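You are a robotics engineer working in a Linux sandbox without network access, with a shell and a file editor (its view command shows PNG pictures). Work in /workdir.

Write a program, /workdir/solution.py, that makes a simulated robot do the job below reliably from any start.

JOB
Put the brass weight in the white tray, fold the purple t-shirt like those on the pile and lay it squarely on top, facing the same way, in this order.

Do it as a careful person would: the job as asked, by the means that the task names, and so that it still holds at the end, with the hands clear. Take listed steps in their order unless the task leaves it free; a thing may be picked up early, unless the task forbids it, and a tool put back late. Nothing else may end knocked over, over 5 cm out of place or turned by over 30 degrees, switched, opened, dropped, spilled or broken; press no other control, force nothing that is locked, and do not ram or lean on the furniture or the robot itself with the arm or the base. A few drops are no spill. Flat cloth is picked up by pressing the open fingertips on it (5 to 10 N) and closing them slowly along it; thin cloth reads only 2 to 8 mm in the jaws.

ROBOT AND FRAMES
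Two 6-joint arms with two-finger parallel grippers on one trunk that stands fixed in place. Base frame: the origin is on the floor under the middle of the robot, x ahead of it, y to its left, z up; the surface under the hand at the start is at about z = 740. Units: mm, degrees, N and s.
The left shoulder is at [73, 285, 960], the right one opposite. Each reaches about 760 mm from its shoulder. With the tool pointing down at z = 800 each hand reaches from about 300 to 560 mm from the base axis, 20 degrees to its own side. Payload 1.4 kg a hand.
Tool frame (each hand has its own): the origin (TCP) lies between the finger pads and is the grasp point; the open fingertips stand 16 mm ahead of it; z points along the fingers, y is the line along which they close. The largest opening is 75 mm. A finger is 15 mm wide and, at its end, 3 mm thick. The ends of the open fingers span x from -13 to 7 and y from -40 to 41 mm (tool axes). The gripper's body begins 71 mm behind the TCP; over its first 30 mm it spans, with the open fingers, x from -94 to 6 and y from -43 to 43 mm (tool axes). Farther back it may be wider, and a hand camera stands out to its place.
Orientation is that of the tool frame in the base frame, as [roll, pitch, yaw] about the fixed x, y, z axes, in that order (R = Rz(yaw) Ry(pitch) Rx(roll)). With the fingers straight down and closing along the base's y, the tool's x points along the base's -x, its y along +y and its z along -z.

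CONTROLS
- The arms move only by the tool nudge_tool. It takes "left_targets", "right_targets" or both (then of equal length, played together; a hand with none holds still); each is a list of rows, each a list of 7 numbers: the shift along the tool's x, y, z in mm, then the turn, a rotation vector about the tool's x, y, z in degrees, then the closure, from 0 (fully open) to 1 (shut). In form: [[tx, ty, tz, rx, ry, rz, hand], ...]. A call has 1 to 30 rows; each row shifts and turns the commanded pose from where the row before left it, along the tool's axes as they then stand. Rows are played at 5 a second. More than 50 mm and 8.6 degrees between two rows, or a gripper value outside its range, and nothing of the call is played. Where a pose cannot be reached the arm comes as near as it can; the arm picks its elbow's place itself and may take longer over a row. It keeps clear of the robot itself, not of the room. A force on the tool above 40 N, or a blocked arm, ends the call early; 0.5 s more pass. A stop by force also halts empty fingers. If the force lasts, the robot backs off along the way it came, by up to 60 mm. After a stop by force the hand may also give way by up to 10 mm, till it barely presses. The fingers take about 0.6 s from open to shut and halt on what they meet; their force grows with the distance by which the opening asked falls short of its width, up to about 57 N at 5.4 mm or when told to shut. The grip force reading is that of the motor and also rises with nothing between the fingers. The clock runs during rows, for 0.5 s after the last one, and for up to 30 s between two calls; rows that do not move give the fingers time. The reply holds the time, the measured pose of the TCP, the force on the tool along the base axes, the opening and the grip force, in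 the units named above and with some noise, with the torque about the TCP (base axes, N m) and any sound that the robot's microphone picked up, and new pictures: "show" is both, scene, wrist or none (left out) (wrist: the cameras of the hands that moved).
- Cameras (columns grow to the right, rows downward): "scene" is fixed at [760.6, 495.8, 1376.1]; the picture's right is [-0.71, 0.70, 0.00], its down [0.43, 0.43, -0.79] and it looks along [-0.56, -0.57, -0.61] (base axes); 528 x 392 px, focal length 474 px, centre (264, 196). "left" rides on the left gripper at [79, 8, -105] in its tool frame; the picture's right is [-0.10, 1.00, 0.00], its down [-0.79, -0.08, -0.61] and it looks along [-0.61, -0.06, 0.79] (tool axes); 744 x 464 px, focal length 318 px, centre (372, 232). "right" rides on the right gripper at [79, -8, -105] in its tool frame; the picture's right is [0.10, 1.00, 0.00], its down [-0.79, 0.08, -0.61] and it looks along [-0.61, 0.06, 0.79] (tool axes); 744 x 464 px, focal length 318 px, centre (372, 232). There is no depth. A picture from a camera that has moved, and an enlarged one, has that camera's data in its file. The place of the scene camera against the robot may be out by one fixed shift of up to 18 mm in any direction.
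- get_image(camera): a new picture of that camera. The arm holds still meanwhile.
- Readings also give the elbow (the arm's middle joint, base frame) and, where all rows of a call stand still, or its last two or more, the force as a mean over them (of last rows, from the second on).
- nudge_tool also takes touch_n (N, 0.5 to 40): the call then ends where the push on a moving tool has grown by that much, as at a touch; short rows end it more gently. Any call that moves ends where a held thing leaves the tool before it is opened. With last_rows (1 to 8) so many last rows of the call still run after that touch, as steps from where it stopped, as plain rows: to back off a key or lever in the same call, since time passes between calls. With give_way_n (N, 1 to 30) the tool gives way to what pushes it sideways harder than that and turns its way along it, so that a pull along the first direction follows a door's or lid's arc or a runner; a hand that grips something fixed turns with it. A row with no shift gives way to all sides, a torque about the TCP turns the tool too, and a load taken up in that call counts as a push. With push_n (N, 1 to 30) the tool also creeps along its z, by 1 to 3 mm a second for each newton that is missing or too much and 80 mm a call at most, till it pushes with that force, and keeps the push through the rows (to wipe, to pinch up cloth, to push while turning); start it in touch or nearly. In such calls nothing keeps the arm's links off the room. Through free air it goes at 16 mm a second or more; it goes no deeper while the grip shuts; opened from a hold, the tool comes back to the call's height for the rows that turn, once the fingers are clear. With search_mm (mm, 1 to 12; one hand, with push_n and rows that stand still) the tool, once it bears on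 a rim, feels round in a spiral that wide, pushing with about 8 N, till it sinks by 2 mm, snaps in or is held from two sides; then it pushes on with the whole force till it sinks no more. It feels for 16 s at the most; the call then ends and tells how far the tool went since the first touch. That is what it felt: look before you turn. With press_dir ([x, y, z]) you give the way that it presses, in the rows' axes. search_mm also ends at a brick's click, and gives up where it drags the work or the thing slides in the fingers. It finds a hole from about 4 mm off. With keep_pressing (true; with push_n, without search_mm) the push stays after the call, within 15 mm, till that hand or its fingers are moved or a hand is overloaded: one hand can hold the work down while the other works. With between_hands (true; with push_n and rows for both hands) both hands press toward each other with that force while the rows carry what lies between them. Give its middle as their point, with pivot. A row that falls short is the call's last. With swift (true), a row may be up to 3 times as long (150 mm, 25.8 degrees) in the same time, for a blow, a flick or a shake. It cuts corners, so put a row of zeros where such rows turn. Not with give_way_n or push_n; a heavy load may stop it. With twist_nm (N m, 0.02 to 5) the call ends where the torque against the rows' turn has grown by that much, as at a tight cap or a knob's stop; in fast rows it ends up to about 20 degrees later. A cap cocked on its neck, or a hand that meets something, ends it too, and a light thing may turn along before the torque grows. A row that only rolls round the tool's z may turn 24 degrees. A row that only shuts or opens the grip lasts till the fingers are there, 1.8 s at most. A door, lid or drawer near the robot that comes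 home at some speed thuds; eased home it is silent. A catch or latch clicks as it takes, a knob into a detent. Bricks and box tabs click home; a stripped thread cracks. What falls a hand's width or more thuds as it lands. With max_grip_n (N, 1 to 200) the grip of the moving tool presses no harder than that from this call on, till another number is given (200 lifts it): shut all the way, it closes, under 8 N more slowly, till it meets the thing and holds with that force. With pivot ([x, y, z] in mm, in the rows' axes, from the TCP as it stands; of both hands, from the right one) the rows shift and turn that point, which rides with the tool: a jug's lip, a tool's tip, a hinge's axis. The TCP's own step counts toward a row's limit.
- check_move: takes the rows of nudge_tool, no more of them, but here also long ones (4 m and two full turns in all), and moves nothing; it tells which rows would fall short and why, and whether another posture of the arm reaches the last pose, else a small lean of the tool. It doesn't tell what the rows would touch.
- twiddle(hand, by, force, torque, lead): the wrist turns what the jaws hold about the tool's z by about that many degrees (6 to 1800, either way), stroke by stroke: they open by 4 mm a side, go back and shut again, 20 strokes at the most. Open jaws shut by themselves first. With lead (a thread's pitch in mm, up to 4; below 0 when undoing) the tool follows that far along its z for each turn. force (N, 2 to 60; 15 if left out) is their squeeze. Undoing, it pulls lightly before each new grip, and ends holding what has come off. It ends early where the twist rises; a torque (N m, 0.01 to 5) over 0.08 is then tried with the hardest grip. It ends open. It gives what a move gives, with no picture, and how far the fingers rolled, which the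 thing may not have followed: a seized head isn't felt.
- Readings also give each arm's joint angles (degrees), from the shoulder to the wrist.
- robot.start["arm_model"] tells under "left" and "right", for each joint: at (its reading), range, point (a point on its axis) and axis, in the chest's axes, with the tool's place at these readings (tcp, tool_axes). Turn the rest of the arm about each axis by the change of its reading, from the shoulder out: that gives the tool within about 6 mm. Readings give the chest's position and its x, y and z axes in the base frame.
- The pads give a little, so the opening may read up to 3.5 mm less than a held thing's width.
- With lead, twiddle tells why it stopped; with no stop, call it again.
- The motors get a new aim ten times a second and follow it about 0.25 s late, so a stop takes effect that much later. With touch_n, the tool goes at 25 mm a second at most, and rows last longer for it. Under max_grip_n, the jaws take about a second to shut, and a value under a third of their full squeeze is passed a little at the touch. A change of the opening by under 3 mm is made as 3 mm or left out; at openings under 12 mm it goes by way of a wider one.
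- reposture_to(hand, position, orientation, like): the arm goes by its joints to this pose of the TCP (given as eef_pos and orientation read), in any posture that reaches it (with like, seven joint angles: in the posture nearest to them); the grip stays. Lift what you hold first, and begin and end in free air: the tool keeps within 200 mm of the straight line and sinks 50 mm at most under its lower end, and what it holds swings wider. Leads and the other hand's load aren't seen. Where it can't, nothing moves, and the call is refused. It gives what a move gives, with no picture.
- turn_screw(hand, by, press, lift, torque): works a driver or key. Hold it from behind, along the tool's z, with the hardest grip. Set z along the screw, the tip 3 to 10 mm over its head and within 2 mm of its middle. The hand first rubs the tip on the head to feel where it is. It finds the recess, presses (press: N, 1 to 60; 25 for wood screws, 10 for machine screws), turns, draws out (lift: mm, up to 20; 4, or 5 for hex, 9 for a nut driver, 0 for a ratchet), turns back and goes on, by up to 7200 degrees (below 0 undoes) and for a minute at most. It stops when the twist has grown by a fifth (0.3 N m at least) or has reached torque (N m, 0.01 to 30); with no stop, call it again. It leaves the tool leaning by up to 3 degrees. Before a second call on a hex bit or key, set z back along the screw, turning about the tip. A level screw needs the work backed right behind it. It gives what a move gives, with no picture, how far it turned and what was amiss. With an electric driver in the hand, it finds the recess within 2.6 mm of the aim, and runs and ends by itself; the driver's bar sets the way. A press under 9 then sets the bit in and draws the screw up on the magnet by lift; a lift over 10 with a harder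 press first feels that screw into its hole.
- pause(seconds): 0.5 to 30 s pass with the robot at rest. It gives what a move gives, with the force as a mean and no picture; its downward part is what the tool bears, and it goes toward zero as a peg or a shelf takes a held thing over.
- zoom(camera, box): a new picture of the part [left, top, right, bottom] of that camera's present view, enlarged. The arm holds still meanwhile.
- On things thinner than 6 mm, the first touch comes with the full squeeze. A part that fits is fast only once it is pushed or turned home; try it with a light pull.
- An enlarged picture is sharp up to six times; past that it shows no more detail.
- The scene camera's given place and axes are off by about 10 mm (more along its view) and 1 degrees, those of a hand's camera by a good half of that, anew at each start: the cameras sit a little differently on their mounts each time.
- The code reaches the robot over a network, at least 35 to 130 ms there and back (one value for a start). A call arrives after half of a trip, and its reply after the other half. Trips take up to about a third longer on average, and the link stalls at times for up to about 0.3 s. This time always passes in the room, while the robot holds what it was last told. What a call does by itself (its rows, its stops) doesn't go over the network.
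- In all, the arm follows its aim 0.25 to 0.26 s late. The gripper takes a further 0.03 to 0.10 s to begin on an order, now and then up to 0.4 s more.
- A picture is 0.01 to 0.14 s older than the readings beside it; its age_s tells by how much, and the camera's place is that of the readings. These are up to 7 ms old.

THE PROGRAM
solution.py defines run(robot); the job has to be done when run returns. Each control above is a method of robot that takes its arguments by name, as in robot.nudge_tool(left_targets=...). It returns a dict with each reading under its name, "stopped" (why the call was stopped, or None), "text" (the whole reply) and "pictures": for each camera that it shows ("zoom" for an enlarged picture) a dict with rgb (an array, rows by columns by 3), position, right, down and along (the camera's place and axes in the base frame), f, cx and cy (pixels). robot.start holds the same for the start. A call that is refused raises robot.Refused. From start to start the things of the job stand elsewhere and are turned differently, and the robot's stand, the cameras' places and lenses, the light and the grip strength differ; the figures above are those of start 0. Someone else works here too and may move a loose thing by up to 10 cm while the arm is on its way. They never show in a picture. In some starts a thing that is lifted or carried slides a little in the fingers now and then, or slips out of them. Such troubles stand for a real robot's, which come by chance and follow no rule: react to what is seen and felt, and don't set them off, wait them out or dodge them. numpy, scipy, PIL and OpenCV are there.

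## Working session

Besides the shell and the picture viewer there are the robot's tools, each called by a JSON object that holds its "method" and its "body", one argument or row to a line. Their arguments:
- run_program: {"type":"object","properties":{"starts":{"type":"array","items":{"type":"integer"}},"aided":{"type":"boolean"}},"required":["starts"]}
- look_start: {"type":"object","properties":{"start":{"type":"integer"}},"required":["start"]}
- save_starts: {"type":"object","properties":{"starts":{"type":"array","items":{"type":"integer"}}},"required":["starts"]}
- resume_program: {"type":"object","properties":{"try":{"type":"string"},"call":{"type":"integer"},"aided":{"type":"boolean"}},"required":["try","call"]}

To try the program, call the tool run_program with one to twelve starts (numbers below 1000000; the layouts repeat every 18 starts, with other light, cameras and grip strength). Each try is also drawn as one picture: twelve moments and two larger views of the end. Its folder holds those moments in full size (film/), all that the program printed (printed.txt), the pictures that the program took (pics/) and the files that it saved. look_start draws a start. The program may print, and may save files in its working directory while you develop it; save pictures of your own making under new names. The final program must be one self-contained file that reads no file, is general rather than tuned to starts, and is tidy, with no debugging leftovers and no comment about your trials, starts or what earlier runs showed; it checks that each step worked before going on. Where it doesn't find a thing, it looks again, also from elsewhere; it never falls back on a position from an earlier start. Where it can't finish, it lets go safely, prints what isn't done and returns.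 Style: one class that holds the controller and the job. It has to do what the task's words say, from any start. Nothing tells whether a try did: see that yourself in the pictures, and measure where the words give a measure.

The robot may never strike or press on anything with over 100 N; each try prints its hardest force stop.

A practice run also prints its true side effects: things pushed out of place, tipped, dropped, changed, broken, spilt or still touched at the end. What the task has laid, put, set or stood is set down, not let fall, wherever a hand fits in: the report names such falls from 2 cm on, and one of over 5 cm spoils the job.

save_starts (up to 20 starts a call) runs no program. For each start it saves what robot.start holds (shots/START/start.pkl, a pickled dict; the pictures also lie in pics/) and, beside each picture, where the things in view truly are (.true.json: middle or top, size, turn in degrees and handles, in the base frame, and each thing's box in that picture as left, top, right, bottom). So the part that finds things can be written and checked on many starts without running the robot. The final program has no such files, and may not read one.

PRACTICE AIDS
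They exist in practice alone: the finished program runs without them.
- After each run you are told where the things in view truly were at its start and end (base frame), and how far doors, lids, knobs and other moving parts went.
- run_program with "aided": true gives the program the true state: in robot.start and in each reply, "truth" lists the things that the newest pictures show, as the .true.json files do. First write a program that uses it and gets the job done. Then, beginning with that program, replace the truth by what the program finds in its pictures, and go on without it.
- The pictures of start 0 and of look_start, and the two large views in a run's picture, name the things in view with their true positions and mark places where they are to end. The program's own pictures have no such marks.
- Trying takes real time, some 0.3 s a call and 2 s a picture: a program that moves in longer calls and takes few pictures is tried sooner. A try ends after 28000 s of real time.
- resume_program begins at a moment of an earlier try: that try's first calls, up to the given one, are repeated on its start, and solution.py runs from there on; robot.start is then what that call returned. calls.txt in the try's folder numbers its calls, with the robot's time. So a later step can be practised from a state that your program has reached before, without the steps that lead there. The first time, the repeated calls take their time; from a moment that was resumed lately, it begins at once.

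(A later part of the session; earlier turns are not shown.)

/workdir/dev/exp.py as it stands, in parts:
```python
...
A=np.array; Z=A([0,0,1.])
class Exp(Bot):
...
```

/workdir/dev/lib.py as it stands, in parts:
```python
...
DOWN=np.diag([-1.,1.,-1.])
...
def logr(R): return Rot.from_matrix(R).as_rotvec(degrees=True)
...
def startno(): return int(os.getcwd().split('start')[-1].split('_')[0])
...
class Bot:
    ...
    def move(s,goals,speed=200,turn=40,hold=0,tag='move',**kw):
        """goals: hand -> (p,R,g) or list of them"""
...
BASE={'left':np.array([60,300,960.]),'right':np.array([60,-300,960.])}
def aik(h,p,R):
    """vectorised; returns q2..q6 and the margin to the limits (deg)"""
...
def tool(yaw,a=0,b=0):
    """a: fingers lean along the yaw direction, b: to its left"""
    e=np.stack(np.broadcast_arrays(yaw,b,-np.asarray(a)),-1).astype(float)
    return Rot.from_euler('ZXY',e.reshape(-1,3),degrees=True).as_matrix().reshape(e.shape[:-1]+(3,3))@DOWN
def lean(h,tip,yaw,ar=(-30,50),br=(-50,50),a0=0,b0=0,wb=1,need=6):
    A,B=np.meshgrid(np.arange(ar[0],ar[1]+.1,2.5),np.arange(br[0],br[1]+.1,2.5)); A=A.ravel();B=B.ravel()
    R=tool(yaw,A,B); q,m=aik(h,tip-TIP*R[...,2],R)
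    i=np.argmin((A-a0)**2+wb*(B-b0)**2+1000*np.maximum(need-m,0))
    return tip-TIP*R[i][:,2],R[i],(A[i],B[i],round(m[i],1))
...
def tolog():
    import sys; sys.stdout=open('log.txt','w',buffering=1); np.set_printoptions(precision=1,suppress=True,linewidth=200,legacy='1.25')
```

{"method": "run_program", "body": {
  "starts": [17,35,53,71,89,107,125,143,161,179,197,215],
  "aided": true
}}

```text
start 17: the program crashed; ended at 37 s after 41 calls; force stops 0; side effects: none; picture: runs/004_start17/film.png
truly, at the start (base frame, mm): brass weight middle [349.0, -38.0, 757.0], turned 117.0 degrees; white tray top [416.0, 316.0, 752.0], turned 80.0 degrees; purple t-shirt middle [479.0, -255.0, 742.0], its own corners (two of the hem, then the upper outer ends) [[248.0, -88.0, 742.0], [248.0, -421.0, 742.0], [594.0, -507.0, 743.0], [594.0, -2.0, 743.0]], the middle of its top edge [682.0, -255.0, 742.0], 100% lying open; folded purple t-shirt middle [379.0, 147.0, 779.0], turned -99.0 degrees; folded purple t-shirt middle [389.0, 144.0, 758.0], turned -102.0 degrees; shirt pile board middle [386.0, 201.0, 744.0], turned -100.0 degrees; white tray middle [416.0, 316.0, 759.0], turned -100.0 degrees
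truly, at the end (base frame, mm): brass weight middle [423.0, 316.0, 769.0], turned 170.0 degrees; white tray top [416.0, 316.0, 752.0], turned 80.0 degrees; purple t-shirt middle [478.0, -253.0, 742.0], its own corners (two of the hem, then the upper outer ends) [[249.0, -85.0, 742.0], [245.0, -417.0, 742.0], [591.0, -506.0, 742.0], [594.0, -2.0, 742.0]], the middle of its top edge [681.0, -255.0, 742.0], 100% lying open; folded purple t-shirt middle [379.0, 147.0, 779.0], turned -99.0 degrees; folded purple t-shirt middle [389.0, 144.0, 758.0], turned -102.0 degrees
Traceback (most recent call last):
  File "solution.py", line 29, in run
    pm=b.pinch('right',hm+d*222,yaw+90,op2)
  File "/workdir/dev/exp.py", line 27, in pinch
    s.play({h:[(p+k*Z,R,g) for k in (8,-4,-depth,-depth)]+[(p-(depth+.3*(i%2))*Z,R,1-w/75) for i,w in enumerate(ws,1)]},'close')
    ~~~~~~^^^^^^^^^^^^^^^^^^^^^^^^^^^^^^^^^^^^^^^^^^^^^^^^^^^^^^^^^^^^^^^^^^^^^^^^^^^^^^^^^^^^^^^^^^^^^^^^^^^^^^^^^^^^^^^^^^^^^^
  File "/workdir/dev/lib.py", line 66, in play
    s.last=s.r.nudge_tool(**args,**kw)
           ~~~~~~~~~~~~~~^^^^^^^^^^^^^
Refused: row 1 steps farther than a row can; nothing moved

start 35: the program crashed; ended at 33 s after 41 calls; force stops 0; side effects: none; picture: runs/004_start35/film.png
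truly, at the start (base frame, mm): brass weight middle [349.0, -38.0, 757.0], turned 117.0 degrees; white tray top [416.0, 315.0, 752.0], turned 80.0 degrees; purple t-shirt middle [479.0, -255.0, 742.0], its own corners (two of the hem, then the upper outer ends) [[248.0, -88.0, 742.0], [248.0, -421.0, 742.0], [594.0, -507.0, 743.0], [594.0, -3.0, 743.0]], the middle of its top edge [682.0, -255.0, 742.0], 100% lying open; folded purple t-shirt middle [379.0, 147.0, 779.0], turned -99.0 degrees; folded purple t-shirt middle [389.0, 144.0, 758.0], turned -102.0 degrees; shirt pile board middle [386.0, 201.0, 744.0], turned -100.0 degrees; white tray middle [416.0, 315.0, 759.0], turned -100.0 degrees
truly, at the end (base frame, mm): brass weight middle [425.0, 314.0, 769.0], turned 169.0 degrees; white tray top [416.0, 315.0, 752.0], turned 80.0 degrees; purple t-shirt middle [478.0, -253.0, 742.0], its own corners (two of the hem, then the upper outer ends) [[248.0, -85.0, 742.0], [244.0, -416.0, 742.0], [589.0, -506.0, 742.0], [594.0, -3.0, 742.0]], the middle of its top edge [681.0, -255.0, 742.0], 100% lying open; folded purple t-shirt middle [379.0, 147.0, 779.0], turned -99.0 degrees; folded purple t-shirt middle [389.0, 144.0, 758.0], turned -102.0 degrees
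Traceback (most recent call last):
  File "solution.py", line 29, in run
    pm=b.pinch('right',hm+d*222,yaw+90,op2)
  File "/workdir/dev/exp.py", line 27, in pinch
    s.play({h:[(p+k*Z,R,g) for k in (8,-4,-depth,-depth)]+[(p-(depth+.3*(i%2))*Z,R,1-w/75) for i,w in enumerate(ws,1)]},'close')
    ~~~~~~^^^^^^^^^^^^^^^^^^^^^^^^^^^^^^^^^^^^^^^^^^^^^^^^^^^^^^^^^^^^^^^^^^^^^^^^^^^^^^^^^^^^^^^^^^^^^^^^^^^^^^^^^^^^^^^^^^^^^^
  File "/workdir/dev/lib.py", line 66, in play
    s.last=s.r.nudge_tool(**args,**kw)
           ~~~~~~~~~~~~~~^^^^^^^^^^^^^
Refused: row 1 steps farther than a row can; nothing moved

start 53: the program crashed; ended at 36 s after 41 calls; force stops 0; side effects: none; picture: runs/004_start53/film.png
truly, at the start (base frame, mm): brass weight middle [349.0, -38.0, 757.0], turned 117.0 degrees; white tray top [416.0, 316.0, 752.0], turned 80.0 degrees; purple t-shirt middle [479.0, -255.0, 742.0], its own corners (two of the hem, then the upper outer ends) [[248.0, -88.0, 742.0], [248.0, -421.0, 742.0], [594.0, -507.0, 743.0], [594.0, -2.0, 743.0]], the middle of its top edge [682.0, -255.0, 742.0], 100% lying open; folded purple t-shirt middle [379.0, 147.0, 779.0], turned -99.0 degrees; folded purple t-shirt middle [389.0, 144.0, 758.0], turned -102.0 degrees; shirt pile board middle [386.0, 201.0, 744.0], turned -100.0 degrees; white tray middle [416.0, 316.0, 759.0], turned -100.0 degrees
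truly, at the end (base frame, mm): brass weight middle [421.0, 319.0, 769.0], turned 170.0 degrees; white tray top [416.0, 316.0, 752.0], turned 80.0 degrees; purple t-shirt middle [479.0, -254.0, 742.0], its own corners (two of the hem, then the upper outer ends) [[249.0, -85.0, 742.0], [246.0, -418.0, 742.0], [591.0, -506.0, 742.0], [594.0, -2.0, 742.0]], the middle of its top edge [682.0, -255.0, 742.0], 100% lying open; folded purple t-shirt middle [379.0, 147.0, 779.0], turned -99.0 degrees; folded purple t-shirt middle [389.0, 144.0, 758.0], turned -102.0 degrees
Traceback (most recent call last):
  File "solution.py", line 29, in run
    pm=b.pinch('right',hm+d*222,yaw+90,op2)
  File "/workdir/dev/exp.py", line 27, in pinch
    s.play({h:[(p+k*Z,R,g) for k in (8,-4,-depth,-depth)]+[(p-(depth+.3*(i%2))*Z,R,1-w/75) for i,w in enumerate(ws,1)]},'close')
    ~~~~~~^^^^^^^^^^^^^^^^^^^^^^^^^^^^^^^^^^^^^^^^^^^^^^^^^^^^^^^^^^^^^^^^^^^^^^^^^^^^^^^^^^^^^^^^^^^^^^^^^^^^^^^^^^^^^^^^^^^^^^
  File "/workdir/dev/lib.py", line 66, in play
    s.last=s.r.nudge_tool(**args,**kw)
           ~~~~~~~~~~~~~~^^^^^^^^^^^^^
Refused: row 1 steps farther than a row can; nothing moved

start 71: the program crashed; ended at 15 s after 13 calls; force stops 0; side effects: none; picture: runs/004_start71/film.png
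truly, at the start (base frame, mm): brass weight middle [349.0, -38.0, 757.0], turned 117.0 degrees; white tray top [416.0, 315.0, 752.0], turned 80.0 degrees; purple t-shirt middle [479.0, -255.0, 742.0], its own corners (two of the hem, then the upper outer ends) [[248.0, -88.0, 742.0], [248.0, -421.0, 742.0], [594.0, -507.0, 743.0], [594.0, -3.0, 743.0]], the middle of its top edge [682.0, -255.0, 742.0], 100% lying open; folded purple t-shirt middle [379.0, 147.0, 779.0], turned -99.0 degrees; folded purple t-shirt middle [389.0, 144.0, 758.0], turned -102.0 degrees; shirt pile board middle [386.0, 201.0, 744.0], turned -100.0 degrees; white tray middle [416.0, 315.0, 759.0], turned -100.0 degrees
truly, at the end (base frame, mm): brass weight middle [349.0, -38.0, 757.0], turned 117.0 degrees; white tray top [416.0, 315.0, 752.0], turned 80.0 degrees; purple t-shirt middle [479.0, -255.0, 742.0], its own corners (two of the hem, then the upper outer ends) [[248.0, -88.0, 742.0], [248.0, -421.0, 742.0], [594.0, -507.0, 743.0], [594.0, -3.0, 743.0]], the middle of its top edge [682.0, -255.0, 742.0], 100% lying open; folded purple t-shirt middle [379.0, 147.0, 779.0], turned -99.0 degrees; folded purple t-shirt middle [389.0, 144.0, 758.0], turned -102.0 degrees
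Traceback (most recent call last):
  File "solution.py", line 10, in run
    pl=b.pinch('left',[xh+16,yc+u],0,30)
  File "/workdir/dev/exp.py", line 27, in pinch
    s.play({h:[(p+k*Z,R,g) for k in (8,-4,-depth,-depth)]+[(p-(depth+.3*(i%2))*Z,R,1-w/75) for i,w in enumerate(ws,1)]},'close')
    ~~~~~~^^^^^^^^^^^^^^^^^^^^^^^^^^^^^^^^^^^^^^^^^^^^^^^^^^^^^^^^^^^^^^^^^^^^^^^^^^^^^^^^^^^^^^^^^^^^^^^^^^^^^^^^^^^^^^^^^^^^^^
  File "/workdir/dev/lib.py", line 66, in play
    s.last=s.r.nudge_tool(**args,**kw)
           ~~~~~~~~~~~~~~^^^^^^^^^^^^^
Refused: row 1 steps farther than a row can; nothing moved

start 89: the program crashed; ended at 14 s after 13 calls; force stops 0; side effects: none; picture: runs/004_start89/film.png
truly, at the start (base frame, mm): brass weight middle [349.0, -38.0, 757.0], turned 117.0 degrees; white tray top [416.0, 316.0, 752.0], turned 80.0 degrees; purple t-shirt middle [479.0, -255.0, 742.0], its own corners (two of the hem, then the upper outer ends) [[248.0, -88.0, 742.0], [248.0, -421.0, 742.0], [594.0, -507.0, 743.0], [594.0, -2.0, 743.0]], the middle of its top edge [682.0, -255.0, 742.0], 100% lying open; folded purple t-shirt middle [379.0, 147.0, 779.0], turned -99.0 degrees; folded purple t-shirt middle [389.0, 144.0, 758.0], turned -102.0 degrees; shirt pile board middle [386.0, 201.0, 744.0], turned -100.0 degrees; white tray middle [416.0, 316.0, 759.0], turned -100.0 degrees
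truly, at the end (base frame, mm): brass weight middle [349.0, -38.0, 757.0], turned 117.0 degrees; white tray top [416.0, 316.0, 752.0], turned 80.0 degrees; purple t-shirt middle [479.0, -255.0, 742.0], its own corners (two of the hem, then the upper outer ends) [[248.0, -88.0, 742.0], [248.0, -421.0, 742.0], [594.0, -507.0, 743.0], [594.0, -2.0, 743.0]], the middle of its top edge [682.0, -255.0, 742.0], 100% lying open; folded purple t-shirt middle [379.0, 147.0, 779.0], turned -99.0 degrees; folded purple t-shirt middle [389.0, 144.0, 758.0], turned -102.0 degrees
Traceback (most recent call last):
  File "solution.py", line 10, in run
    pl=b.pinch('left',[xh+16,yc+u],0,30)
  File "/workdir/dev/exp.py", line 27, in pinch
    s.play({h:[(p+k*Z,R,g) for k in (8,-4,-depth,-depth)]+[(p-(depth+.3*(i%2))*Z,R,1-w/75) for i,w in enumerate(ws,1)]},'close')
    ~~~~~~^^^^^^^^^^^^^^^^^^^^^^^^^^^^^^^^^^^^^^^^^^^^^^^^^^^^^^^^^^^^^^^^^^^^^^^^^^^^^^^^^^^^^^^^^^^^^^^^^^^^^^^^^^^^^^^^^^^^^^
  File "/workdir/dev/lib.py", line 66, in play
    s.last=s.r.nudge_tool(**args,**kw)
           ~~~~~~~~~~~~~~^^^^^^^^^^^^^
Refused: row 1 steps farther than a row can; nothing moved

start 107: the program crashed; ended at 15 s after 13 calls; force stops 0; side effects: none; picture: runs/004_start107/film.png
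truly, at the start (base frame, mm): brass weight middle [349.0, -38.0, 757.0], turned 117.0 degrees; white tray top [416.0, 316.0, 752.0], turned 80.0 degrees; purple t-shirt middle [479.0, -255.0, 742.0], its own corners (two of the hem, then the upper outer ends) [[248.0, -88.0, 742.0], [248.0, -421.0, 742.0], [594.0, -507.0, 743.0], [594.0, -2.0, 743.0]], the middle of its top edge [682.0, -255.0, 742.0], 100% lying open; folded purple t-shirt middle [379.0, 147.0, 779.0], turned -99.0 degrees; folded purple t-shirt middle [389.0, 144.0, 758.0], turned -102.0 degrees; shirt pile board middle [386.0, 201.0, 744.0], turned -100.0 degrees; white tray middle [416.0, 316.0, 759.0], turned -100.0 degrees
truly, at the end (base frame, mm): brass weight middle [349.0, -38.0, 757.0], turned 117.0 degrees; white tray top [416.0, 316.0, 752.0], turned 80.0 degrees; purple t-shirt middle [479.0, -255.0, 742.0], its own corners (two of the hem, then the upper outer ends) [[248.0, -88.0, 742.0], [248.0, -421.0, 742.0], [594.0, -507.0, 743.0], [594.0, -2.0, 743.0]], the middle of its top edge [682.0, -255.0, 742.0], 100% lying open; folded purple t-shirt middle [379.0, 147.0, 779.0], turned -99.0 degrees; folded purple t-shirt middle [389.0, 144.0, 758.0], turned -102.0 degrees
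Traceback (most recent call last):
  File "solution.py", line 10, in run
    pl=b.pinch('left',[xh+16,yc+u],0,30)
  File "/workdir/dev/exp.py", line 27, in pinch
    s.play({h:[(p+k*Z,R,g) for k in (8,-4,-depth,-depth)]+[(p-(depth+.3*(i%2))*Z,R,1-w/75) for i,w in enumerate(ws,1)]},'close')
    ~~~~~~^^^^^^^^^^^^^^^^^^^^^^^^^^^^^^^^^^^^^^^^^^^^^^^^^^^^^^^^^^^^^^^^^^^^^^^^^^^^^^^^^^^^^^^^^^^^^^^^^^^^^^^^^^^^^^^^^^^^^^
  File "/workdir/dev/lib.py", line 66, in play
    s.last=s.r.nudge_tool(**args,**kw)
           ~~~~~~~~~~~~~~^^^^^^^^^^^^^
Refused: row 1 steps farther than a row can; nothing moved

start 125: the program crashed; ended at 39 s after 41 calls; force stops 0; side effects: none; picture: runs/004_start125/film.png
truly, at the start (base frame, mm): brass weight middle [349.0, -38.0, 757.0], turned 117.0 degrees; white tray top [416.0, 315.0, 752.0], turned 80.0 degrees; purple t-shirt middle [479.0, -255.0, 742.0], its own corners (two of the hem, then the upper outer ends) [[248.0, -88.0, 742.0], [248.0, -421.0, 742.0], [594.0, -507.0, 743.0], [594.0, -3.0, 743.0]], the middle of its top edge [682.0, -255.0, 742.0], 100% lying open; folded purple t-shirt middle [379.0, 147.0, 779.0], turned -99.0 degrees; folded purple t-shirt middle [389.0, 144.0, 758.0], turned -102.0 degrees; shirt pile board middle [386.0, 201.0, 744.0], turned -100.0 degrees; white tray middle [416.0, 315.0, 759.0], turned -100.0 degrees
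truly, at the end (base frame, mm): brass weight middle [424.0, 315.0, 769.0], turned 171.0 degrees; white tray top [416.0, 315.0, 752.0], turned 80.0 degrees; purple t-shirt middle [477.0, -253.0, 742.0], its own corners (two of the hem, then the upper outer ends) [[247.0, -85.0, 742.0], [244.0, -416.0, 742.0], [590.0, -506.0, 742.0], [594.0, -3.0, 743.0]], the middle of its top edge [680.0, -255.0, 742.0], 100% lying open; folded purple t-shirt middle [379.0, 147.0, 779.0], turned -99.0 degrees; folded purple t-shirt middle [389.0, 144.0, 758.0], turned -102.0 degrees
Traceback (most recent call last):
  File "solution.py", line 29, in run
    pm=b.pinch('right',hm+d*222,yaw+90,op2)
  File "/workdir/dev/exp.py", line 27, in pinch
    s.play({h:[(p+k*Z,R,g) for k in (8,-4,-depth,-depth)]+[(p-(depth+.3*(i%2))*Z,R,1-w/75) for i,w in enumerate(ws,1)]},'close')
    ~~~~~~^^^^^^^^^^^^^^^^^^^^^^^^^^^^^^^^^^^^^^^^^^^^^^^^^^^^^^^^^^^^^^^^^^^^^^^^^^^^^^^^^^^^^^^^^^^^^^^^^^^^^^^^^^^^^^^^^^^^^^
  File "/workdir/dev/lib.py", line 66, in play
    s.last=s.r.nudge_tool(**args,**kw)
           ~~~~~~~~~~~~~~^^^^^^^^^^^^^
Refused: row 1 steps farther than a row can; nothing moved

start 143: the program crashed; ended at 14 s after 13 calls; force stops 0; side effects: none; picture: runs/004_start143/film.png
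truly, at the start (base frame, mm): brass weight middle [349.0, -38.0, 757.0], turned 117.0 degrees; white tray top [416.0, 315.0, 752.0], turned 80.0 degrees; purple t-shirt middle [479.0, -255.0, 742.0], its own corners (two of the hem, then the upper outer ends) [[248.0, -88.0, 742.0], [248.0, -421.0, 742.0], [594.0, -507.0, 743.0], [594.0, -3.0, 743.0]], the middle of its top edge [682.0, -255.0, 742.0], 100% lying open; folded purple t-shirt middle [379.0, 147.0, 779.0], turned -99.0 degrees; folded purple t-shirt middle [389.0, 144.0, 758.0], turned -102.0 degrees; shirt pile board middle [386.0, 201.0, 744.0], turned -100.0 degrees; white tray middle [416.0, 315.0, 759.0], turned -100.0 degrees
truly, at the end (base frame, mm): brass weight middle [349.0, -38.0, 757.0], turned 117.0 degrees; white tray top [416.0, 315.0, 752.0], turned 80.0 degrees; purple t-shirt middle [479.0, -255.0, 742.0], its own corners (two of the hem, then the upper outer ends) [[248.0, -88.0, 742.0], [248.0, -421.0, 742.0], [594.0, -507.0, 743.0], [594.0, -3.0, 743.0]], the middle of its top edge [682.0, -255.0, 742.0], 100% lying open; folded purple t-shirt middle [379.0, 147.0, 779.0], turned -99.0 degrees
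Traceback (most recent call last):
  File "solution.py", line 10, in run
    pl=b.pinch('left',[xh+16,yc+u],0,30)
  File "/workdir/dev/exp.py", line 27, in pinch
    s.play({h:[(p+k*Z,R,g) for k in (8,-4,-depth,-depth)]+[(p-(depth+.3*(i%2))*Z,R,1-w/75) for i,w in enumerate(ws,1)]},'close')
    ~~~~~~^^^^^^^^^^^^^^^^^^^^^^^^^^^^^^^^^^^^^^^^^^^^^^^^^^^^^^^^^^^^^^^^^^^^^^^^^^^^^^^^^^^^^^^^^^^^^^^^^^^^^^^^^^^^^^^^^^^^^^
  File "/workdir/dev/lib.py", line 66, in play
    s.last=s.r.nudge_tool(**args,**kw)
           ~~~~~~~~~~~~~~^^^^^^^^^^^^^
Refused: row 1 steps farther than a row can; nothing moved

start 161: the program crashed; ended at 13 s after 13 calls; force stops 0; side effects: none; picture: runs/004_start161/film.png
truly, at the start (base frame, mm): brass weight middle [349.0, -38.0, 757.0], turned 117.0 degrees; white tray top [416.0, 315.0, 752.0], turned 80.0 degrees; purple t-shirt middle [479.0, -255.0, 742.0], its own corners (two of the hem, then the upper outer ends) [[248.0, -88.0, 742.0], [248.0, -421.0, 742.0], [594.0, -507.0, 743.0], [594.0, -3.0, 743.0]], the middle of its top edge [682.0, -255.0, 742.0], 100% lying open; folded purple t-shirt middle [379.0, 147.0, 779.0], turned -99.0 degrees; folded purple t-shirt middle [389.0, 144.0, 758.0], turned -102.0 degrees; shirt pile board middle [386.0, 201.0, 744.0], turned -100.0 degrees; white tray middle [416.0, 315.0, 759.0], turned -100.0 degrees
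truly, at the end (base frame, mm): brass weight middle [349.0, -38.0, 757.0], turned 117.0 degrees; white tray top [416.0, 315.0, 752.0], turned 80.0 degrees; purple t-shirt middle [479.0, -255.0, 742.0], its own corners (two of the hem, then the upper outer ends) [[248.0, -88.0, 742.0], [248.0, -421.0, 742.0], [594.0, -507.0, 743.0], [594.0, -3.0, 743.0]], the middle of its top edge [682.0, -255.0, 742.0], 100% lying open; folded purple t-shirt middle [379.0, 147.0, 779.0], turned -99.0 degrees; folded purple t-shirt middle [389.0, 144.0, 758.0], turned -102.0 degrees; shirt pile board middle [386.0, 201.0, 744.0], turned -100.0 degrees; white tray middle [416.0, 315.0, 759.0], turned -100.0 degrees
Traceback (most recent call last):
  File "solution.py", line 10, in run
    pl=b.pinch('left',[xh+16,yc+u],0,30)
  File "/workdir/dev/exp.py", line 27, in pinch
    s.play({h:[(p+k*Z,R,g) for k in (8,-4,-depth,-depth)]+[(p-(depth+.3*(i%2))*Z,R,1-w/75) for i,w in enumerate(ws,1)]},'close')
    ~~~~~~^^^^^^^^^^^^^^^^^^^^^^^^^^^^^^^^^^^^^^^^^^^^^^^^^^^^^^^^^^^^^^^^^^^^^^^^^^^^^^^^^^^^^^^^^^^^^^^^^^^^^^^^^^^^^^^^^^^^^^
  File "/workdir/dev/lib.py", line 66, in play
    s.last=s.r.nudge_tool(**args,**kw)
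           ~~~~~~~~~~~~~~^^^^^^^^^^^^^
Refused: row 1 steps farther than a row can; nothing moved

start 179: the program crashed; ended at 15 s after 13 calls; force stops 0; side effects: none; picture: runs/004_start179/film.png
truly, at the start (base frame, mm): brass weight middle [349.0, -38.0, 757.0], turned 117.0 degrees; white tray top [416.0, 315.0, 752.0], turned 80.0 degrees; purple t-shirt middle [479.0, -255.0, 742.0], its own corners (two of the hem, then the upper outer ends) [[248.0, -88.0, 742.0], [248.0, -421.0, 742.0], [594.0, -507.0, 743.0], [594.0, -3.0, 743.0]], the middle of its top edge [682.0, -255.0, 742.0], 100% lying open; folded purple t-shirt middle [379.0, 147.0, 779.0], turned -99.0 degrees; folded purple t-shirt middle [389.0, 144.0, 758.0], turned -102.0 degrees; shirt pile board middle [386.0, 201.0, 744.0], turned -100.0 degrees; white tray middle [416.0, 315.0, 759.0], turned -100.0 degrees
truly, at the end (base frame, mm): brass weight middle [349.0, -38.0, 757.0], turned 117.0 degrees; white tray top [416.0, 315.0, 752.0], turned 80.0 degrees; purple t-shirt middle [479.0, -255.0, 742.0], its own corners (two of the hem, then the upper outer ends) [[248.0, -88.0, 742.0], [248.0, -421.0, 742.0], [594.0, -507.0, 743.0], [594.0, -3.0, 743.0]], the middle of its top edge [682.0, -255.0, 742.0], 100% lying open; folded purple t-shirt middle [379.0, 147.0, 779.0], turned -99.0 degrees
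Traceback (most recent call last):
  File "solution.py", line 10, in run
    pl=b.pinch('left',[xh+16,yc+u],0,30)
  File "/workdir/dev/exp.py", line 27, in pinch
    s.play({h:[(p+k*Z,R,g) for k in (8,-4,-depth,-depth)]+[(p-(depth+.3*(i%2))*Z,R,1-w/75) for i,w in enumerate(ws,1)]},'close')
    ~~~~~~^^^^^^^^^^^^^^^^^^^^^^^^^^^^^^^^^^^^^^^^^^^^^^^^^^^^^^^^^^^^^^^^^^^^^^^^^^^^^^^^^^^^^^^^^^^^^^^^^^^^^^^^^^^^^^^^^^^^^^
  File "/workdir/dev/lib.py", line 66, in play
    s.last=s.r.nudge_tool(**args,**kw)
           ~~~~~~~~~~~~~~^^^^^^^^^^^^^
Refused: row 1 steps farther than a row can; nothing moved

start 197: the program crashed; ended at 14 s after 13 calls; force stops 0; side effects: none; picture: runs/004_start197/film.png
truly, at the start (base frame, mm): brass weight middle [349.0, -38.0, 757.0], turned 117.0 degrees; white tray top [416.0, 315.0, 752.0], turned 80.0 degrees; purple t-shirt middle [479.0, -255.0, 742.0], its own corners (two of the hem, then the upper outer ends) [[248.0, -88.0, 742.0], [248.0, -421.0, 742.0], [594.0, -507.0, 743.0], [594.0, -3.0, 743.0]], the middle of its top edge [682.0, -255.0, 742.0], 100% lying open; folded purple t-shirt middle [379.0, 147.0, 779.0], turned -99.0 degrees; folded purple t-shirt middle [389.0, 144.0, 758.0], turned -102.0 degrees; shirt pile board middle [386.0, 201.0, 744.0], turned -100.0 degrees; white tray middle [416.0, 315.0, 759.0], turned -100.0 degrees
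truly, at the end (base frame, mm): brass weight middle [349.0, -38.0, 757.0], turned 117.0 degrees; white tray top [416.0, 315.0, 752.0], turned 80.0 degrees; purple t-shirt middle [479.0, -255.0, 742.0], its own corners (two of the hem, then the upper outer ends) [[248.0, -88.0, 742.0], [248.0, -421.0, 742.0], [594.0, -507.0, 743.0], [594.0, -3.0, 743.0]], the middle of its top edge [682.0, -255.0, 742.0], 100% lying open; folded purple t-shirt middle [379.0, 147.0, 779.0], turned -99.0 degrees
Traceback (most recent call last):
  File "solution.py", line 10, in run
    pl=b.pinch('left',[xh+16,yc+u],0,30)
  File "/workdir/dev/exp.py", line 27, in pinch
    s.play({h:[(p+k*Z,R,g) for k in (8,-4,-depth,-depth)]+[(p-(depth+.3*(i%2))*Z,R,1-w/75) for i,w in enumerate(ws,1)]},'close')
    ~~~~~~^^^^^^^^^^^^^^^^^^^^^^^^^^^^^^^^^^^^^^^^^^^^^^^^^^^^^^^^^^^^^^^^^^^^^^^^^^^^^^^^^^^^^^^^^^^^^^^^^^^^^^^^^^^^^^^^^^^^^^
  File "/workdir/dev/lib.py", line 66, in play
    s.last=s.r.nudge_tool(**args,**kw)
           ~~~~~~~~~~~~~~^^^^^^^^^^^^^
Refused: row 1 steps farther than a row can; nothing moved

start 215: the program crashed; ended at 14 s after 13 calls; force stops 0; side effects: none; picture: runs/004_start215/film.png
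truly, at the start (base frame, mm): brass weight middle [349.0, -38.0, 757.0], turned 117.0 degrees; white tray top [416.0, 315.0, 752.0], turned 80.0 degrees; purple t-shirt middle [479.0, -255.0, 742.0], its own corners (two of the hem, then the upper outer ends) [[248.0, -88.0, 742.0], [248.0, -421.0, 742.0], [594.0, -507.0, 743.0], [594.0, -3.0, 743.0]], the middle of its top edge [682.0, -255.0, 742.0], 100% lying open; folded purple t-shirt middle [379.0, 147.0, 779.0], turned -99.0 degrees; folded purple t-shirt middle [389.0, 144.0, 758.0], turned -102.0 degrees; shirt pile board middle [386.0, 201.0, 744.0], turned -100.0 degrees; white tray middle [416.0, 315.0, 759.0], turned -100.0 degrees
truly, at the end (base frame, mm): brass weight middle [349.0, -38.0, 757.0], turned 117.0 degrees; white tray top [416.0, 315.0, 752.0], turned 80.0 degrees; purple t-shirt middle [479.0, -255.0, 742.0], its own corners (two of the hem, then the upper outer ends) [[248.0, -88.0, 742.0], [248.0, -421.0, 742.0], [594.0, -507.0, 743.0], [594.0, -3.0, 743.0]], the middle of its top edge [682.0, -255.0, 742.0], 100% lying open; folded purple t-shirt middle [379.0, 147.0, 779.0], turned -99.0 degrees; folded purple t-shirt middle [389.0, 144.0, 758.0], turned -102.0 degrees; shirt pile board middle [386.0, 201.0, 744.0], turned -100.0 degrees
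Traceback (most recent call last):
  File "solution.py", line 10, in run
    pl=b.pinch('left',[xh+16,yc+u],0,30)
  File "/workdir/dev/exp.py", line 27, in pinch
    s.play({h:[(p+k*Z,R,g) for k in (8,-4,-depth,-depth)]+[(p-(depth+.3*(i%2))*Z,R,1-w/75) for i,w in enumerate(ws,1)]},'close')
    ~~~~~~^^^^^^^^^^^^^^^^^^^^^^^^^^^^^^^^^^^^^^^^^^^^^^^^^^^^^^^^^^^^^^^^^^^^^^^^^^^^^^^^^^^^^^^^^^^^^^^^^^^^^^^^^^^^^^^^^^^^^^
  File "/workdir/dev/lib.py", line 66, in play
    s.last=s.r.nudge_tool(**args,**kw)
           ~~~~~~~~~~~~~~^^^^^^^^^^^^^
Refused: row 1 steps farther than a row can; nothing moved
```

```bash
cd /workdir; cut -c1-330 runs/004_start17/log.txt | head -24; echo; cut -c1-330 runs/004_start71/log.txt | head -6; cut -c1-330 runs/004_start89/log.txt | head -4
```

```text
variant 140 30 0 40
move       l t=2.4/2 p=[351.6 -39.5 824.1] dp=[ 2.6 -1.5  7.1] dR=[-0.6 -0.7  0.7] F=[2.4, -3.8, 0.8] w=52.8 g=0.1 
move       l t=4.0/5 p=[352.4 -41.8 779.9] dp=[ 3.4 -3.8  9.9] dR=[-0.9 -0.6  0.7] F=[-1.2, 0.6, 2.0] w=52.8 g=0.1 
move       l t=6.6/8 p=[349.9 -40.5 774.1] dp=[ 0.9 -2.5  4.1] dR=[-0.7 -0.1  0.2] F=[-0.4, 0.45, 0.98] w=17.5 g=28.8 
move       l t=10.2/13 p=[418.9 317.6 815.7] dp=[2.9 1.6 1.7] dR=[ 0.3 -0.7 -0.1] F=[0.3, 0.1, -0.1] w=17.5 g=28.8 
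move       l t=11.6/16 p=[419.5 317.6 786.9] dp=[3.5 1.6 8.9] dR=[ 0.3 -0.8 -0.1] F=[0.3, 0.2, 5.5] w=17.5 g=28.5 
move       l t=12.6/18 p=[417.  317.1 782.7] dp=[1.  1.1 4.7] dR=[ 0.2 -0.5 -0.1] F=[-0.95, -0.12, 1.72] w=37.2 g=0.1 
move       l t=14.0/19 p=[414.  315.9 895.5] dp=[-2.  -0.1 -8.5] dR=[0.2 1.  0. ] F=[-0.5, 0.4, -2.3] w=37.2 g=0.1 
move       r t=16.5/21 p=[ 326.3 -418.8  931.3] dp=[-3.7  1.2  1.3] dR=[-0.5  0.2 -0.1] F=[0.3, -0.7, 0.3] w=74.9 g=0.1 
move       l t=16.5/21 p=[260.8   0.2 880.4] dp=[0.8 0.2 0.4] dR=[-0.8 -0.1 -0.3] F=[-3.4, 4.8, -1.0] w=37.2 g=0.1 
pinch left [264.0, -165.0] 0 (2.5, 0.0, 10.7)
above      l t=18.6/23 p=[ 265.6 -168.1  784.3] dp=[ 2.1 -3.1  8.3] dR=[-1.  -0.3 -0.1] F=[1.7, -3.3, 1.3] w=30.4 g=0.0 
close      l t=19.9/30 p=[ 261.4 -161.1  760.5] dp=[ 0.   0.8 18.5] dR=[ 0.1  0.4 -0.1] F=[4.8, -7.4, 3.9] w=30.4 g=0.0 
       {'left hand out of reach, approached as far as the arm can': "row 3 (row 3: the arm would meet the robot's body; short by 10.0 mm and 0.0 degrees)"}
move       l t=22.1/38 p=[237.  -30.3 818.2] dp=[-3.  -0.3  6.2] dR=[ 0.8  0.3 -0. ] F=[3.1, -6.5, -0.8] w=0.0 g=40.4 
move       r t=22.1/38 p=[ 418.2 -332.6  901.7] dp=[-1.8 -2.6  1.7] dR=[-0.3 -0.6  0.2] F=[-7.4, -0.1, -1.6] w=74.9 g=0.0 
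drag {'centre': [478, -253, 742], 'corners': [[249, -85, 742], [245, -417, 742], [591, -506, 742], [594, -2, 742]], 'top_z': 748, 'own_corners': [[249, -85, 742], [245, -417, 742], [591, -506, 742], [594, -2, 742]], 'lies_open': 1.0, 'neck': [681, -255, 742]}
pinch right [ 661.7 -164.8  742. ] -0.47656830283760815 (30.0, 0.0, 2.4)
above      r t=24.6/42 p=[ 647.7 -172.5  839.1] dp=[-8.  -7.7 64.7] dR=[0.3 0.7 0.4] F=[-3.2, -1.1, -0.6] w=29.6 g=0.0 
       {'right hand out of reach, approached as far as the arm can': 'row 8 (row 8: the arm is stretched; short by 12.0 mm and 1.0 degrees)'}
close      r t=25.6/43 p=[ 648.4 -171.7  840.5] dp=[-15.4 -14.6 100.1] dR=[0.3 0.5 0.4] F=[0.1, -0.8, 1.0] w=29.6 g=0.1 
       {'right hand out of reach, approached as far as the arm can': 'row 1 (row 1: the arm is stretched; short by 14.0 mm and 0.0 degrees)'}
top        l t=27.0/46 p=[263.6 -38.4 855. ] dp=[-153.9   -3.  -264.6] dR=[-0.8 39.6 76.4] F=[-4.5, 5.6, 0.1] w=0.0 g=40.1 
top        r t=27.0/46 p=[ 626.4 -162.   888.3] dp=[ 208.5  277.  -232.5] dR=[-27.1  -0.4  72.2] F=[-3.1, 0.0, -1.2] w=0.0 g=42.9 

variant 140 70 0 70
move       l t=2.2/2 p=[348.7 -38.5 883.5] dp=[-0.3 -0.5 66.5] dR=[-0.5 -0.5  0.6] F=[-4.9, 4.9, -1.3] w=52.9 g=0.3 
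       {'left hand out of reach, approached as far as the arm can': 'row 8 (row 8: the arm would meet the other arm; short by 27.0 mm and 0.0 degrees)'}
move       l t=3.4/5 p=[348.7 -38.6 883.5] dp=[ -0.3  -0.6 113.5] dR=[-0.5 -0.5  0.6] F=[-4.1, 4.2, -0.8] w=52.9 g=0.0 
       {'left hand out of reach, approached as far as the arm can': 'row 2 (row 2: the arm would meet the other arm; short by 15.0 mm and 0.0 degrees)'}
move       l t=6.3/8 p=[349.  -38.8 883.2] dp=[  0.   -0.8 113.2] dR=[-0.2 -0.3  0.2] F=[-0.73, 1.35, -0.21] w=0.2 g=0.1 
variant 160 70 0 40
move       l t=2.2/2 p=[350.2 -37.5 886.9] dp=[ 1.2  0.5 69.9] dR=[-0.3 -0.4  0.4] F=[-0.3, 0.5, 0.1] w=53.1 g=0.0 
       {'left hand out of reach, approached as far as the arm can': 'row 8 (row 8: the arm would meet the other arm; short by 30.0 mm and 0.0 degrees)'}
move       l t=3.2/5 p=[350.  -37.4 886.8] dp=[  1.    0.6 116.8] dR=[-0.2 -0.3  0.4] F=[-3.6, 3.5, -0.9] w=53.1 g=0.1 
```

```bash
cd /workdir && cat > solution.py <<'E'
import sys; sys.path.insert(0,'/workdir/dev')
from exp import *
import traceback
def run(robot):
    tolog()
    try: main(robot)
    except Exception: traceback.print_exc(file=sys.stdout)
def main(robot):
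    b=Exp(robot); rng=np.random.default_rng(startno()); out=[]
    def probe(paths,kind):
        args={}
        for h,path in paths.items():
            p0,R0=b.cmd[h]; rows=[]
            for p,R in path:
                rows.append([*map(float,R0.T@(p-p0)),*map(float,logr(R0.T@R)),0.6]); p0,R0=A(p,float),R
            args[h+'_targets']=rows
        try: r=robot.check_move(**args)
        except robot.Refused as e: print(e); return
        out.append((kind,paths,r['text'])); pickle.dump(out,open('probe.pkl','wb'))
    b.move({'left':([330,300,930],DOWN,.6),'right':([330,-450,930],DOWN,.6)})
    if startno()==0:
        for yaw in (0,-30,-60,-90):
            for y in (-165,-30,100):
                for z in (745,800,900,980):
                    probe({'left':[(A([330-10*i,y,z]),tool(yaw)) for i in range(22)]},('body',yaw,y,z))
        for a in (0,20,40,70):
            for z in (760,900,1050):
                x0={0:440,20:540,40:600,70:660}[a]
                probe({'right':[(A([x0+6*i,-300,z]),tool(0,a)) for i in range(30)]},('stretch',a,z))
        probe({'right':[(A([330,-300,950+5*i]),tool(0,0)) for i in range(30)]},('j4',))
        probe({'right':[(A([400,-300,850]),tool(100+i,0)) for i in range(30)]},('j6',))
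        probe({'right':[(A([300-5*i,-300,850]),tool(-90,0)) for i in range(30)]},('near',))
        return
    t=time.time()
    while time.time()-t<100:
        pr=A([rng.uniform(280,560),rng.uniform(-250,0),rng.uniform(750,1000)])
        p,R,i=lean('right',pr,rng.uniform(-70,100),a0=rng.uniform(0,20))
        pl=A([rng.uniform(280,520),pr[1]+rng.uniform(-50,50),rng.uniform(750,1000)])
        q,Q,j=lean('left',pl,rng.uniform(-100,30),a0=rng.uniform(0,20))
        path=[(q+A([0,10*(29-k),0]),Q) for k in range(30)]
        if min(i[2],j[2])<5 or min(aik('left',*x)[1] for x in path)<3: continue
        probe({'right':[(p,R)]*30,'left':path},('arms',))
E
```

```text
(no output)
```

{"method": "run_program", "body": {
  "starts": [0,1,2],
  "aided": true
}}

```text
start 0: the program ran to its end; ended at 8 s after 64 calls; force stops 0; side effects: none; picture: runs/005_start0/film.png
truly, at the start (base frame, mm): brass weight middle [332.0, -154.0, 757.0], turned 71.0 degrees; white tray top [392.0, 241.0, 752.0], turned 90.0 degrees; purple t-shirt middle [479.0, -355.0, 742.0], its own corners (two of the hem, then the upper outer ends) [[248.0, -188.0, 742.0], [248.0, -521.0, 742.0], [594.0, -607.0, 743.0], [594.0, -103.0, 743.0]], the middle of its top edge [682.0, -355.0, 742.0], 100% lying open; folded purple t-shirt middle [388.0, 68.0, 779.0], turned -88.0 degrees; folded purple t-shirt middle [398.0, 73.0, 758.0], turned -91.0 degrees; shirt pile board middle [384.0, 123.0, 744.0], turned -90.0 degrees; white tray middle [392.0, 241.0, 759.0], turned -90.0 degrees
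truly, at the end (base frame, mm): brass weight middle [332.0, -154.0, 757.0], turned 71.0 degrees; white tray top [392.0, 241.0, 752.0], turned 90.0 degrees; purple t-shirt middle [479.0, -355.0, 742.0], its own corners (two of the hem, then the upper outer ends) [[248.0, -188.0, 742.0], [248.0, -521.0, 742.0], [594.0, -607.0, 743.0], [594.0, -103.0, 743.0]], the middle of its top edge [682.0, -355.0, 742.0], 100% lying open; white tray middle [392.0, 241.0, 759.0], turned -90.0 degrees; shirt pile board middle [384.0, 123.0, 744.0], turned -90.0 degrees; folded purple t-shirt middle [388.0, 68.0, 779.0], turned -88.0 degrees; folded purple t-shirt middle [398.0, 73.0, 758.0], turned -91.0 degrees

start 1: the program ran to its end; ended at 24 s after 204 calls; force stops 0; side effects: none; picture: runs/005_start1/film.png
truly, at the start (base frame, mm): brass weight middle [311.0, -43.0, 757.0], turned 118.0 degrees; white tray top [374.0, 333.0, 752.0], turned 102.0 degrees; purple t-shirt middle [429.0, -255.0, 742.0], its own corners (two of the hem, then the upper outer ends) [[198.0, -88.0, 742.0], [198.0, -421.0, 742.0], [544.0, -507.0, 743.0], [544.0, -3.0, 743.0]], the middle of its top edge [632.0, -255.0, 742.0], 100% lying open; folded purple t-shirt middle [403.0, 163.0, 779.0], turned -77.0 degrees; folded purple t-shirt middle [414.0, 176.0, 758.0], turned -80.0 degrees; shirt pile board middle [389.0, 216.0, 744.0], turned -78.0 degrees; white tray middle [374.0, 333.0, 759.0], turned -78.0 degrees
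truly, at the end (base frame, mm): brass weight middle [311.0, -43.0, 757.0], turned 118.0 degrees; white tray top [374.0, 333.0, 752.0], turned 102.0 degrees; purple t-shirt middle [429.0, -255.0, 742.0], its own corners (two of the hem, then the upper outer ends) [[198.0, -88.0, 742.0], [198.0, -421.0, 742.0], [544.0, -507.0, 743.0], [544.0, -3.0, 743.0]], the middle of its top edge [632.0, -255.0, 742.0], 100% lying open; white tray middle [374.0, 333.0, 759.0], turned -78.0 degrees; shirt pile board middle [389.0, 216.0, 744.0], turned -78.0 degrees; folded purple t-shirt middle [403.0, 163.0, 779.0], turned -77.0 degrees; folded purple t-shirt middle [414.0, 176.0, 758.0], turned -80.0 degrees

start 2: the program ran to its end; ended at 28 s after 205 calls; force stops 0; side effects: none; picture: runs/005_start2/film.png
truly, at the start (base frame, mm): brass weight middle [299.0, -107.0, 757.0], turned 85.0 degrees; white tray top [378.0, 251.0, 752.0], turned 90.0 degrees; purple t-shirt middle [479.0, -305.0, 742.0], its own corners (two of the hem, then the upper outer ends) [[248.0, -138.0, 742.0], [248.0, -471.0, 742.0], [594.0, -557.0, 743.0], [594.0, -53.0, 743.0]], the middle of its top edge [682.0, -305.0, 742.0], 100% lying open; folded purple t-shirt middle [373.0, 79.0, 779.0], turned -88.0 degrees; folded purple t-shirt middle [383.0, 83.0, 758.0], turned -91.0 degrees; shirt pile board middle [370.0, 133.0, 744.0], turned -90.0 degrees; white tray middle [378.0, 251.0, 759.0], turned -90.0 degrees
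truly, at the end (base frame, mm): brass weight middle [299.0, -107.0, 757.0], turned 85.0 degrees; white tray top [378.0, 251.0, 752.0], turned 90.0 degrees; purple t-shirt middle [479.0, -305.0, 742.0], its own corners (two of the hem, then the upper outer ends) [[248.0, -138.0, 742.0], [248.0, -471.0, 742.0], [594.0, -557.0, 743.0], [594.0, -53.0, 743.0]], the middle of its top edge [682.0, -305.0, 742.0], 100% lying open; white tray middle [378.0, 251.0, 759.0], turned -90.0 degrees; shirt pile board middle [370.0, 133.0, 744.0], turned -90.0 degrees; folded purple t-shirt middle [373.0, 79.0, 779.0], turned -88.0 degrees; folded purple t-shirt middle [383.0, 83.0, 758.0], turned -91.0 degrees
```

```bash
cd /workdir && cat > dev/probe_an.py <<'E'
import sys,re; sys.path.insert(0,'/workdir/dev')
from exp import *
np.set_printoptions(precision=1,suppress=True,linewidth=200,legacy='1.25')
def first(t):
    m=re.search(r'\(row (\d+): ([^;]*);',t); return (int(m[1]),m[2]) if m else (None,'ok')
tab={}
for kind,paths,t in pickle.load(open('runs/005_start0/probe.pkl','rb')):
    n,why=first(t); h=next(iter(paths))
    if kind[0]=='body': tab.setdefault(kind[1:3],[]).append((kind[3],n and int(paths[h][n-1][0][0]),why[-8:]))
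    else:
        p,R=paths[h][(n or 0)-1]; print(kind,p,why,*aik(h,p,R))
for k,v in tab.items(): print(k,v)
def skel(h,p,R):
    q,_=aik(h,p,R); az,q2,q3,q4=np.radians(q[:4]); e=A([np.cos(az),np.sin(az),0])
    S=BASE[h]+20*e; E=S+264*(np.sin(q2)*e+np.cos(q2)*Z); W=p-166.3*R[:,2]-44*R[:,0]; pit=q2+q3+q4-np.pi/2
    d=np.cos(pit)*e-np.sin(pit)*Z; J4=W-74*d; up=np.sin(pit)*e+np.cos(pit)*Z
    T=lambda *v:p+R@A(v)
    return dict(upper=(S,E),fore=(E,J4),j4=(J4,W),m5=(W,W+70*up),body=(W,T(-44,0,-85)),fing=(T(-30,0,-70),T(0,0,10)),cam=(T(-20,0,-140),T(85,0,-110)))
def sd(a,b):
    t=np.linspace(0,1,15)[:,None]; P=a[0]+t*(a[1]-a[0]); Q=b[0]+t*(b[1]-b[0]); return np.linalg.norm(P[:,None]-Q,axis=2).min()
data=[]
for r in (1,2):
  for kind,paths,t in pickle.load(open(f'runs/005_start{r}/probe.pkl','rb')):
    n,why=first(t)
    if n and n>1 and 'other' in why:
        a=skel('right',*paths['right'][0]); p,R=paths['left'][n-1]; b=skel('left',p+[0,5,0],R)
        data.append([[sd(a[i],b[j]) for j in b] for i in a])
data=A(data); print(data.shape, np.percentile(data.min((1,2)),[0,5,25,50,75,95,100]))
from scipy.optimize import least_squares
f=lambda r:(data-r[:,None]-r[None,:]).min((1,2))
r=least_squares(f,np.full(7,50.),loss='soft_l1',f_scale=5).x; print(dict(zip(a,r.round())),np.percentile(f(r),[0,5,25,50,75,95,100]))
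E
python3 dev/probe_an.py
```

```text
('stretch', 0, 760) [ 554 -300  760] the arm can't take that pose from this posture [ 0.  85.6 13.8 80.7  0.   0. ] -5.565289448785279
('stretch', 0, 900) [ 518 -300  900] joint 4 at its end (1 is at the shoulder) [ 0.  65.1 22.8 92.1  0.   0. ] -4.101692106578895
('stretch', 0, 1050) [ 440 -300 1050] joint 4 at its end (1 is at the shoulder) [  0.   50.7  13.8 115.5   0.    0. ] -27.50854871833228
('stretch', 20, 760) [ 642 -300  760] the arm is stretched [ 0.  85.5 13.8 60.7  0.   0. ] -8.758104638515192
('stretch', 20, 900) [ 612 -300  900] the arm can't take that pose from this posture [ 0.  69.8 13.8 76.5  0.   0. ] -9.398949497970307
('stretch', 20, 1050) [ 540 -300 1050] joint 4 at its end (1 is at the shoulder) [ 0.  51.7 13.8 94.5  0.   0. ] -20.004369118981117
('stretch', 40, 760) [ 720 -300  760] the arm is stretched [ 0.  88.6 13.8 37.6  0.   0. ] -5.391254350279951
('stretch', 40, 900) [ 702 -300  900] the arm is stretched [ 0.  73.1 13.8 53.1  0.   0. ] -9.889459154971519
('stretch', 40, 1050) [ 624 -300 1050] the arm can't take that pose from this posture [ 0.  54.5 13.8 71.8  0.   0. ] -6.152888365744616
('stretch', 70, 760) [ 810 -300  760] the arm is stretched [ 0.  98.4 13.8 -2.1  0.   0. ] -10.840945443149735
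('stretch', 70, 900) [ 810 -300  900] the arm is stretched [ 0.  83.  13.8 13.2  0.   0. ] -9.113290239567505
('stretch', 70, 1050) [ 768 -300 1050] the arm is stretched [ 0.  65.9 13.8 30.3  0.   0. ] -8.834071375750568
('j4',) [ 330 -300 1035] joint 4 at its end (1 is at the shoulder) [ 0.  10.5 80.5 89.   0.   0. ] -0.9967634012482449
('j6',) [ 400 -300  850] joint 6 at its end (1 is at the shoulder) [   6.3   16.4  116.5   47.1    0.  -121.7] -3.677064826992293
('near',) [ 180 -300  850] the arm would meet the robot's body [-20.1 -27.5 155.6  51.9   0.   69.9] 19.400424728207014
(0, -165) [(745, 330, ' posture'), (800, 330, ' posture'), (900, 330, 'houlder)'), (980, 330, 'houlder)')]
(0, -30) [(745, 250, "t's body"), (800, 160, "t's body"), (900, None, 'ok'), (980, 330, 'houlder)')]
(0, 100) [(745, 250, "t's body"), (800, 160, "t's body"), (900, None, 'ok'), (980, None, 'ok')]
(-30, -165) [(745, 330, ' posture'), (800, 330, 'houlder)'), (900, 330, 'houlder)'), (980, 330, 'houlder)')]
(-30, -30) [(745, 240, "t's body"), (800, 180, "t's body"), (900, None, 'ok'), (980, 330, 'houlder)')]
(-30, 100) [(745, 240, "t's body"), (800, 180, "t's body"), (900, None, 'ok'), (980, None, 'ok')]
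(-60, -165) [(745, 330, ' posture'), (800, 330, ' posture'), (900, 330, 'houlder)'), (980, 330, 'houlder)')]
(-60, -30) [(745, 200, "t's body"), (800, 190, "t's body"), (900, None, 'ok'), (980, 330, 'houlder)')]
(-60, 100) [(745, 200, "t's body"), (800, 190, "t's body"), (900, None, 'ok'), (980, None, 'ok')]
(-90, -165) [(745, 330, ' posture'), (800, 330, 'houlder)'), (900, 330, 'houlder)'), (980, 330, 'houlder)')]
(-90, -30) [(745, 200, "t's body"), (800, 200, "t's body"), (900, None, 'ok'), (980, 330, 'houlder)')]
(-90, 100) [(745, 200, "t's body"), (800, 200, "t's body"), (900, None, 'ok'), (980, None, 'ok')]
(350, 7, 7) [  8.3  34.2  59.1  68.5  81.1 101.3 139.2]
{'upper': 87.0, 'fore': 31.0, 'j4': 49.0, 'm5': 33.0, 'body': 50.0, 'fing': 22.0, 'cam': 6.0} [-45.1 -21.5  -6.9  -0.2   7.7  17.9  35.7]
```

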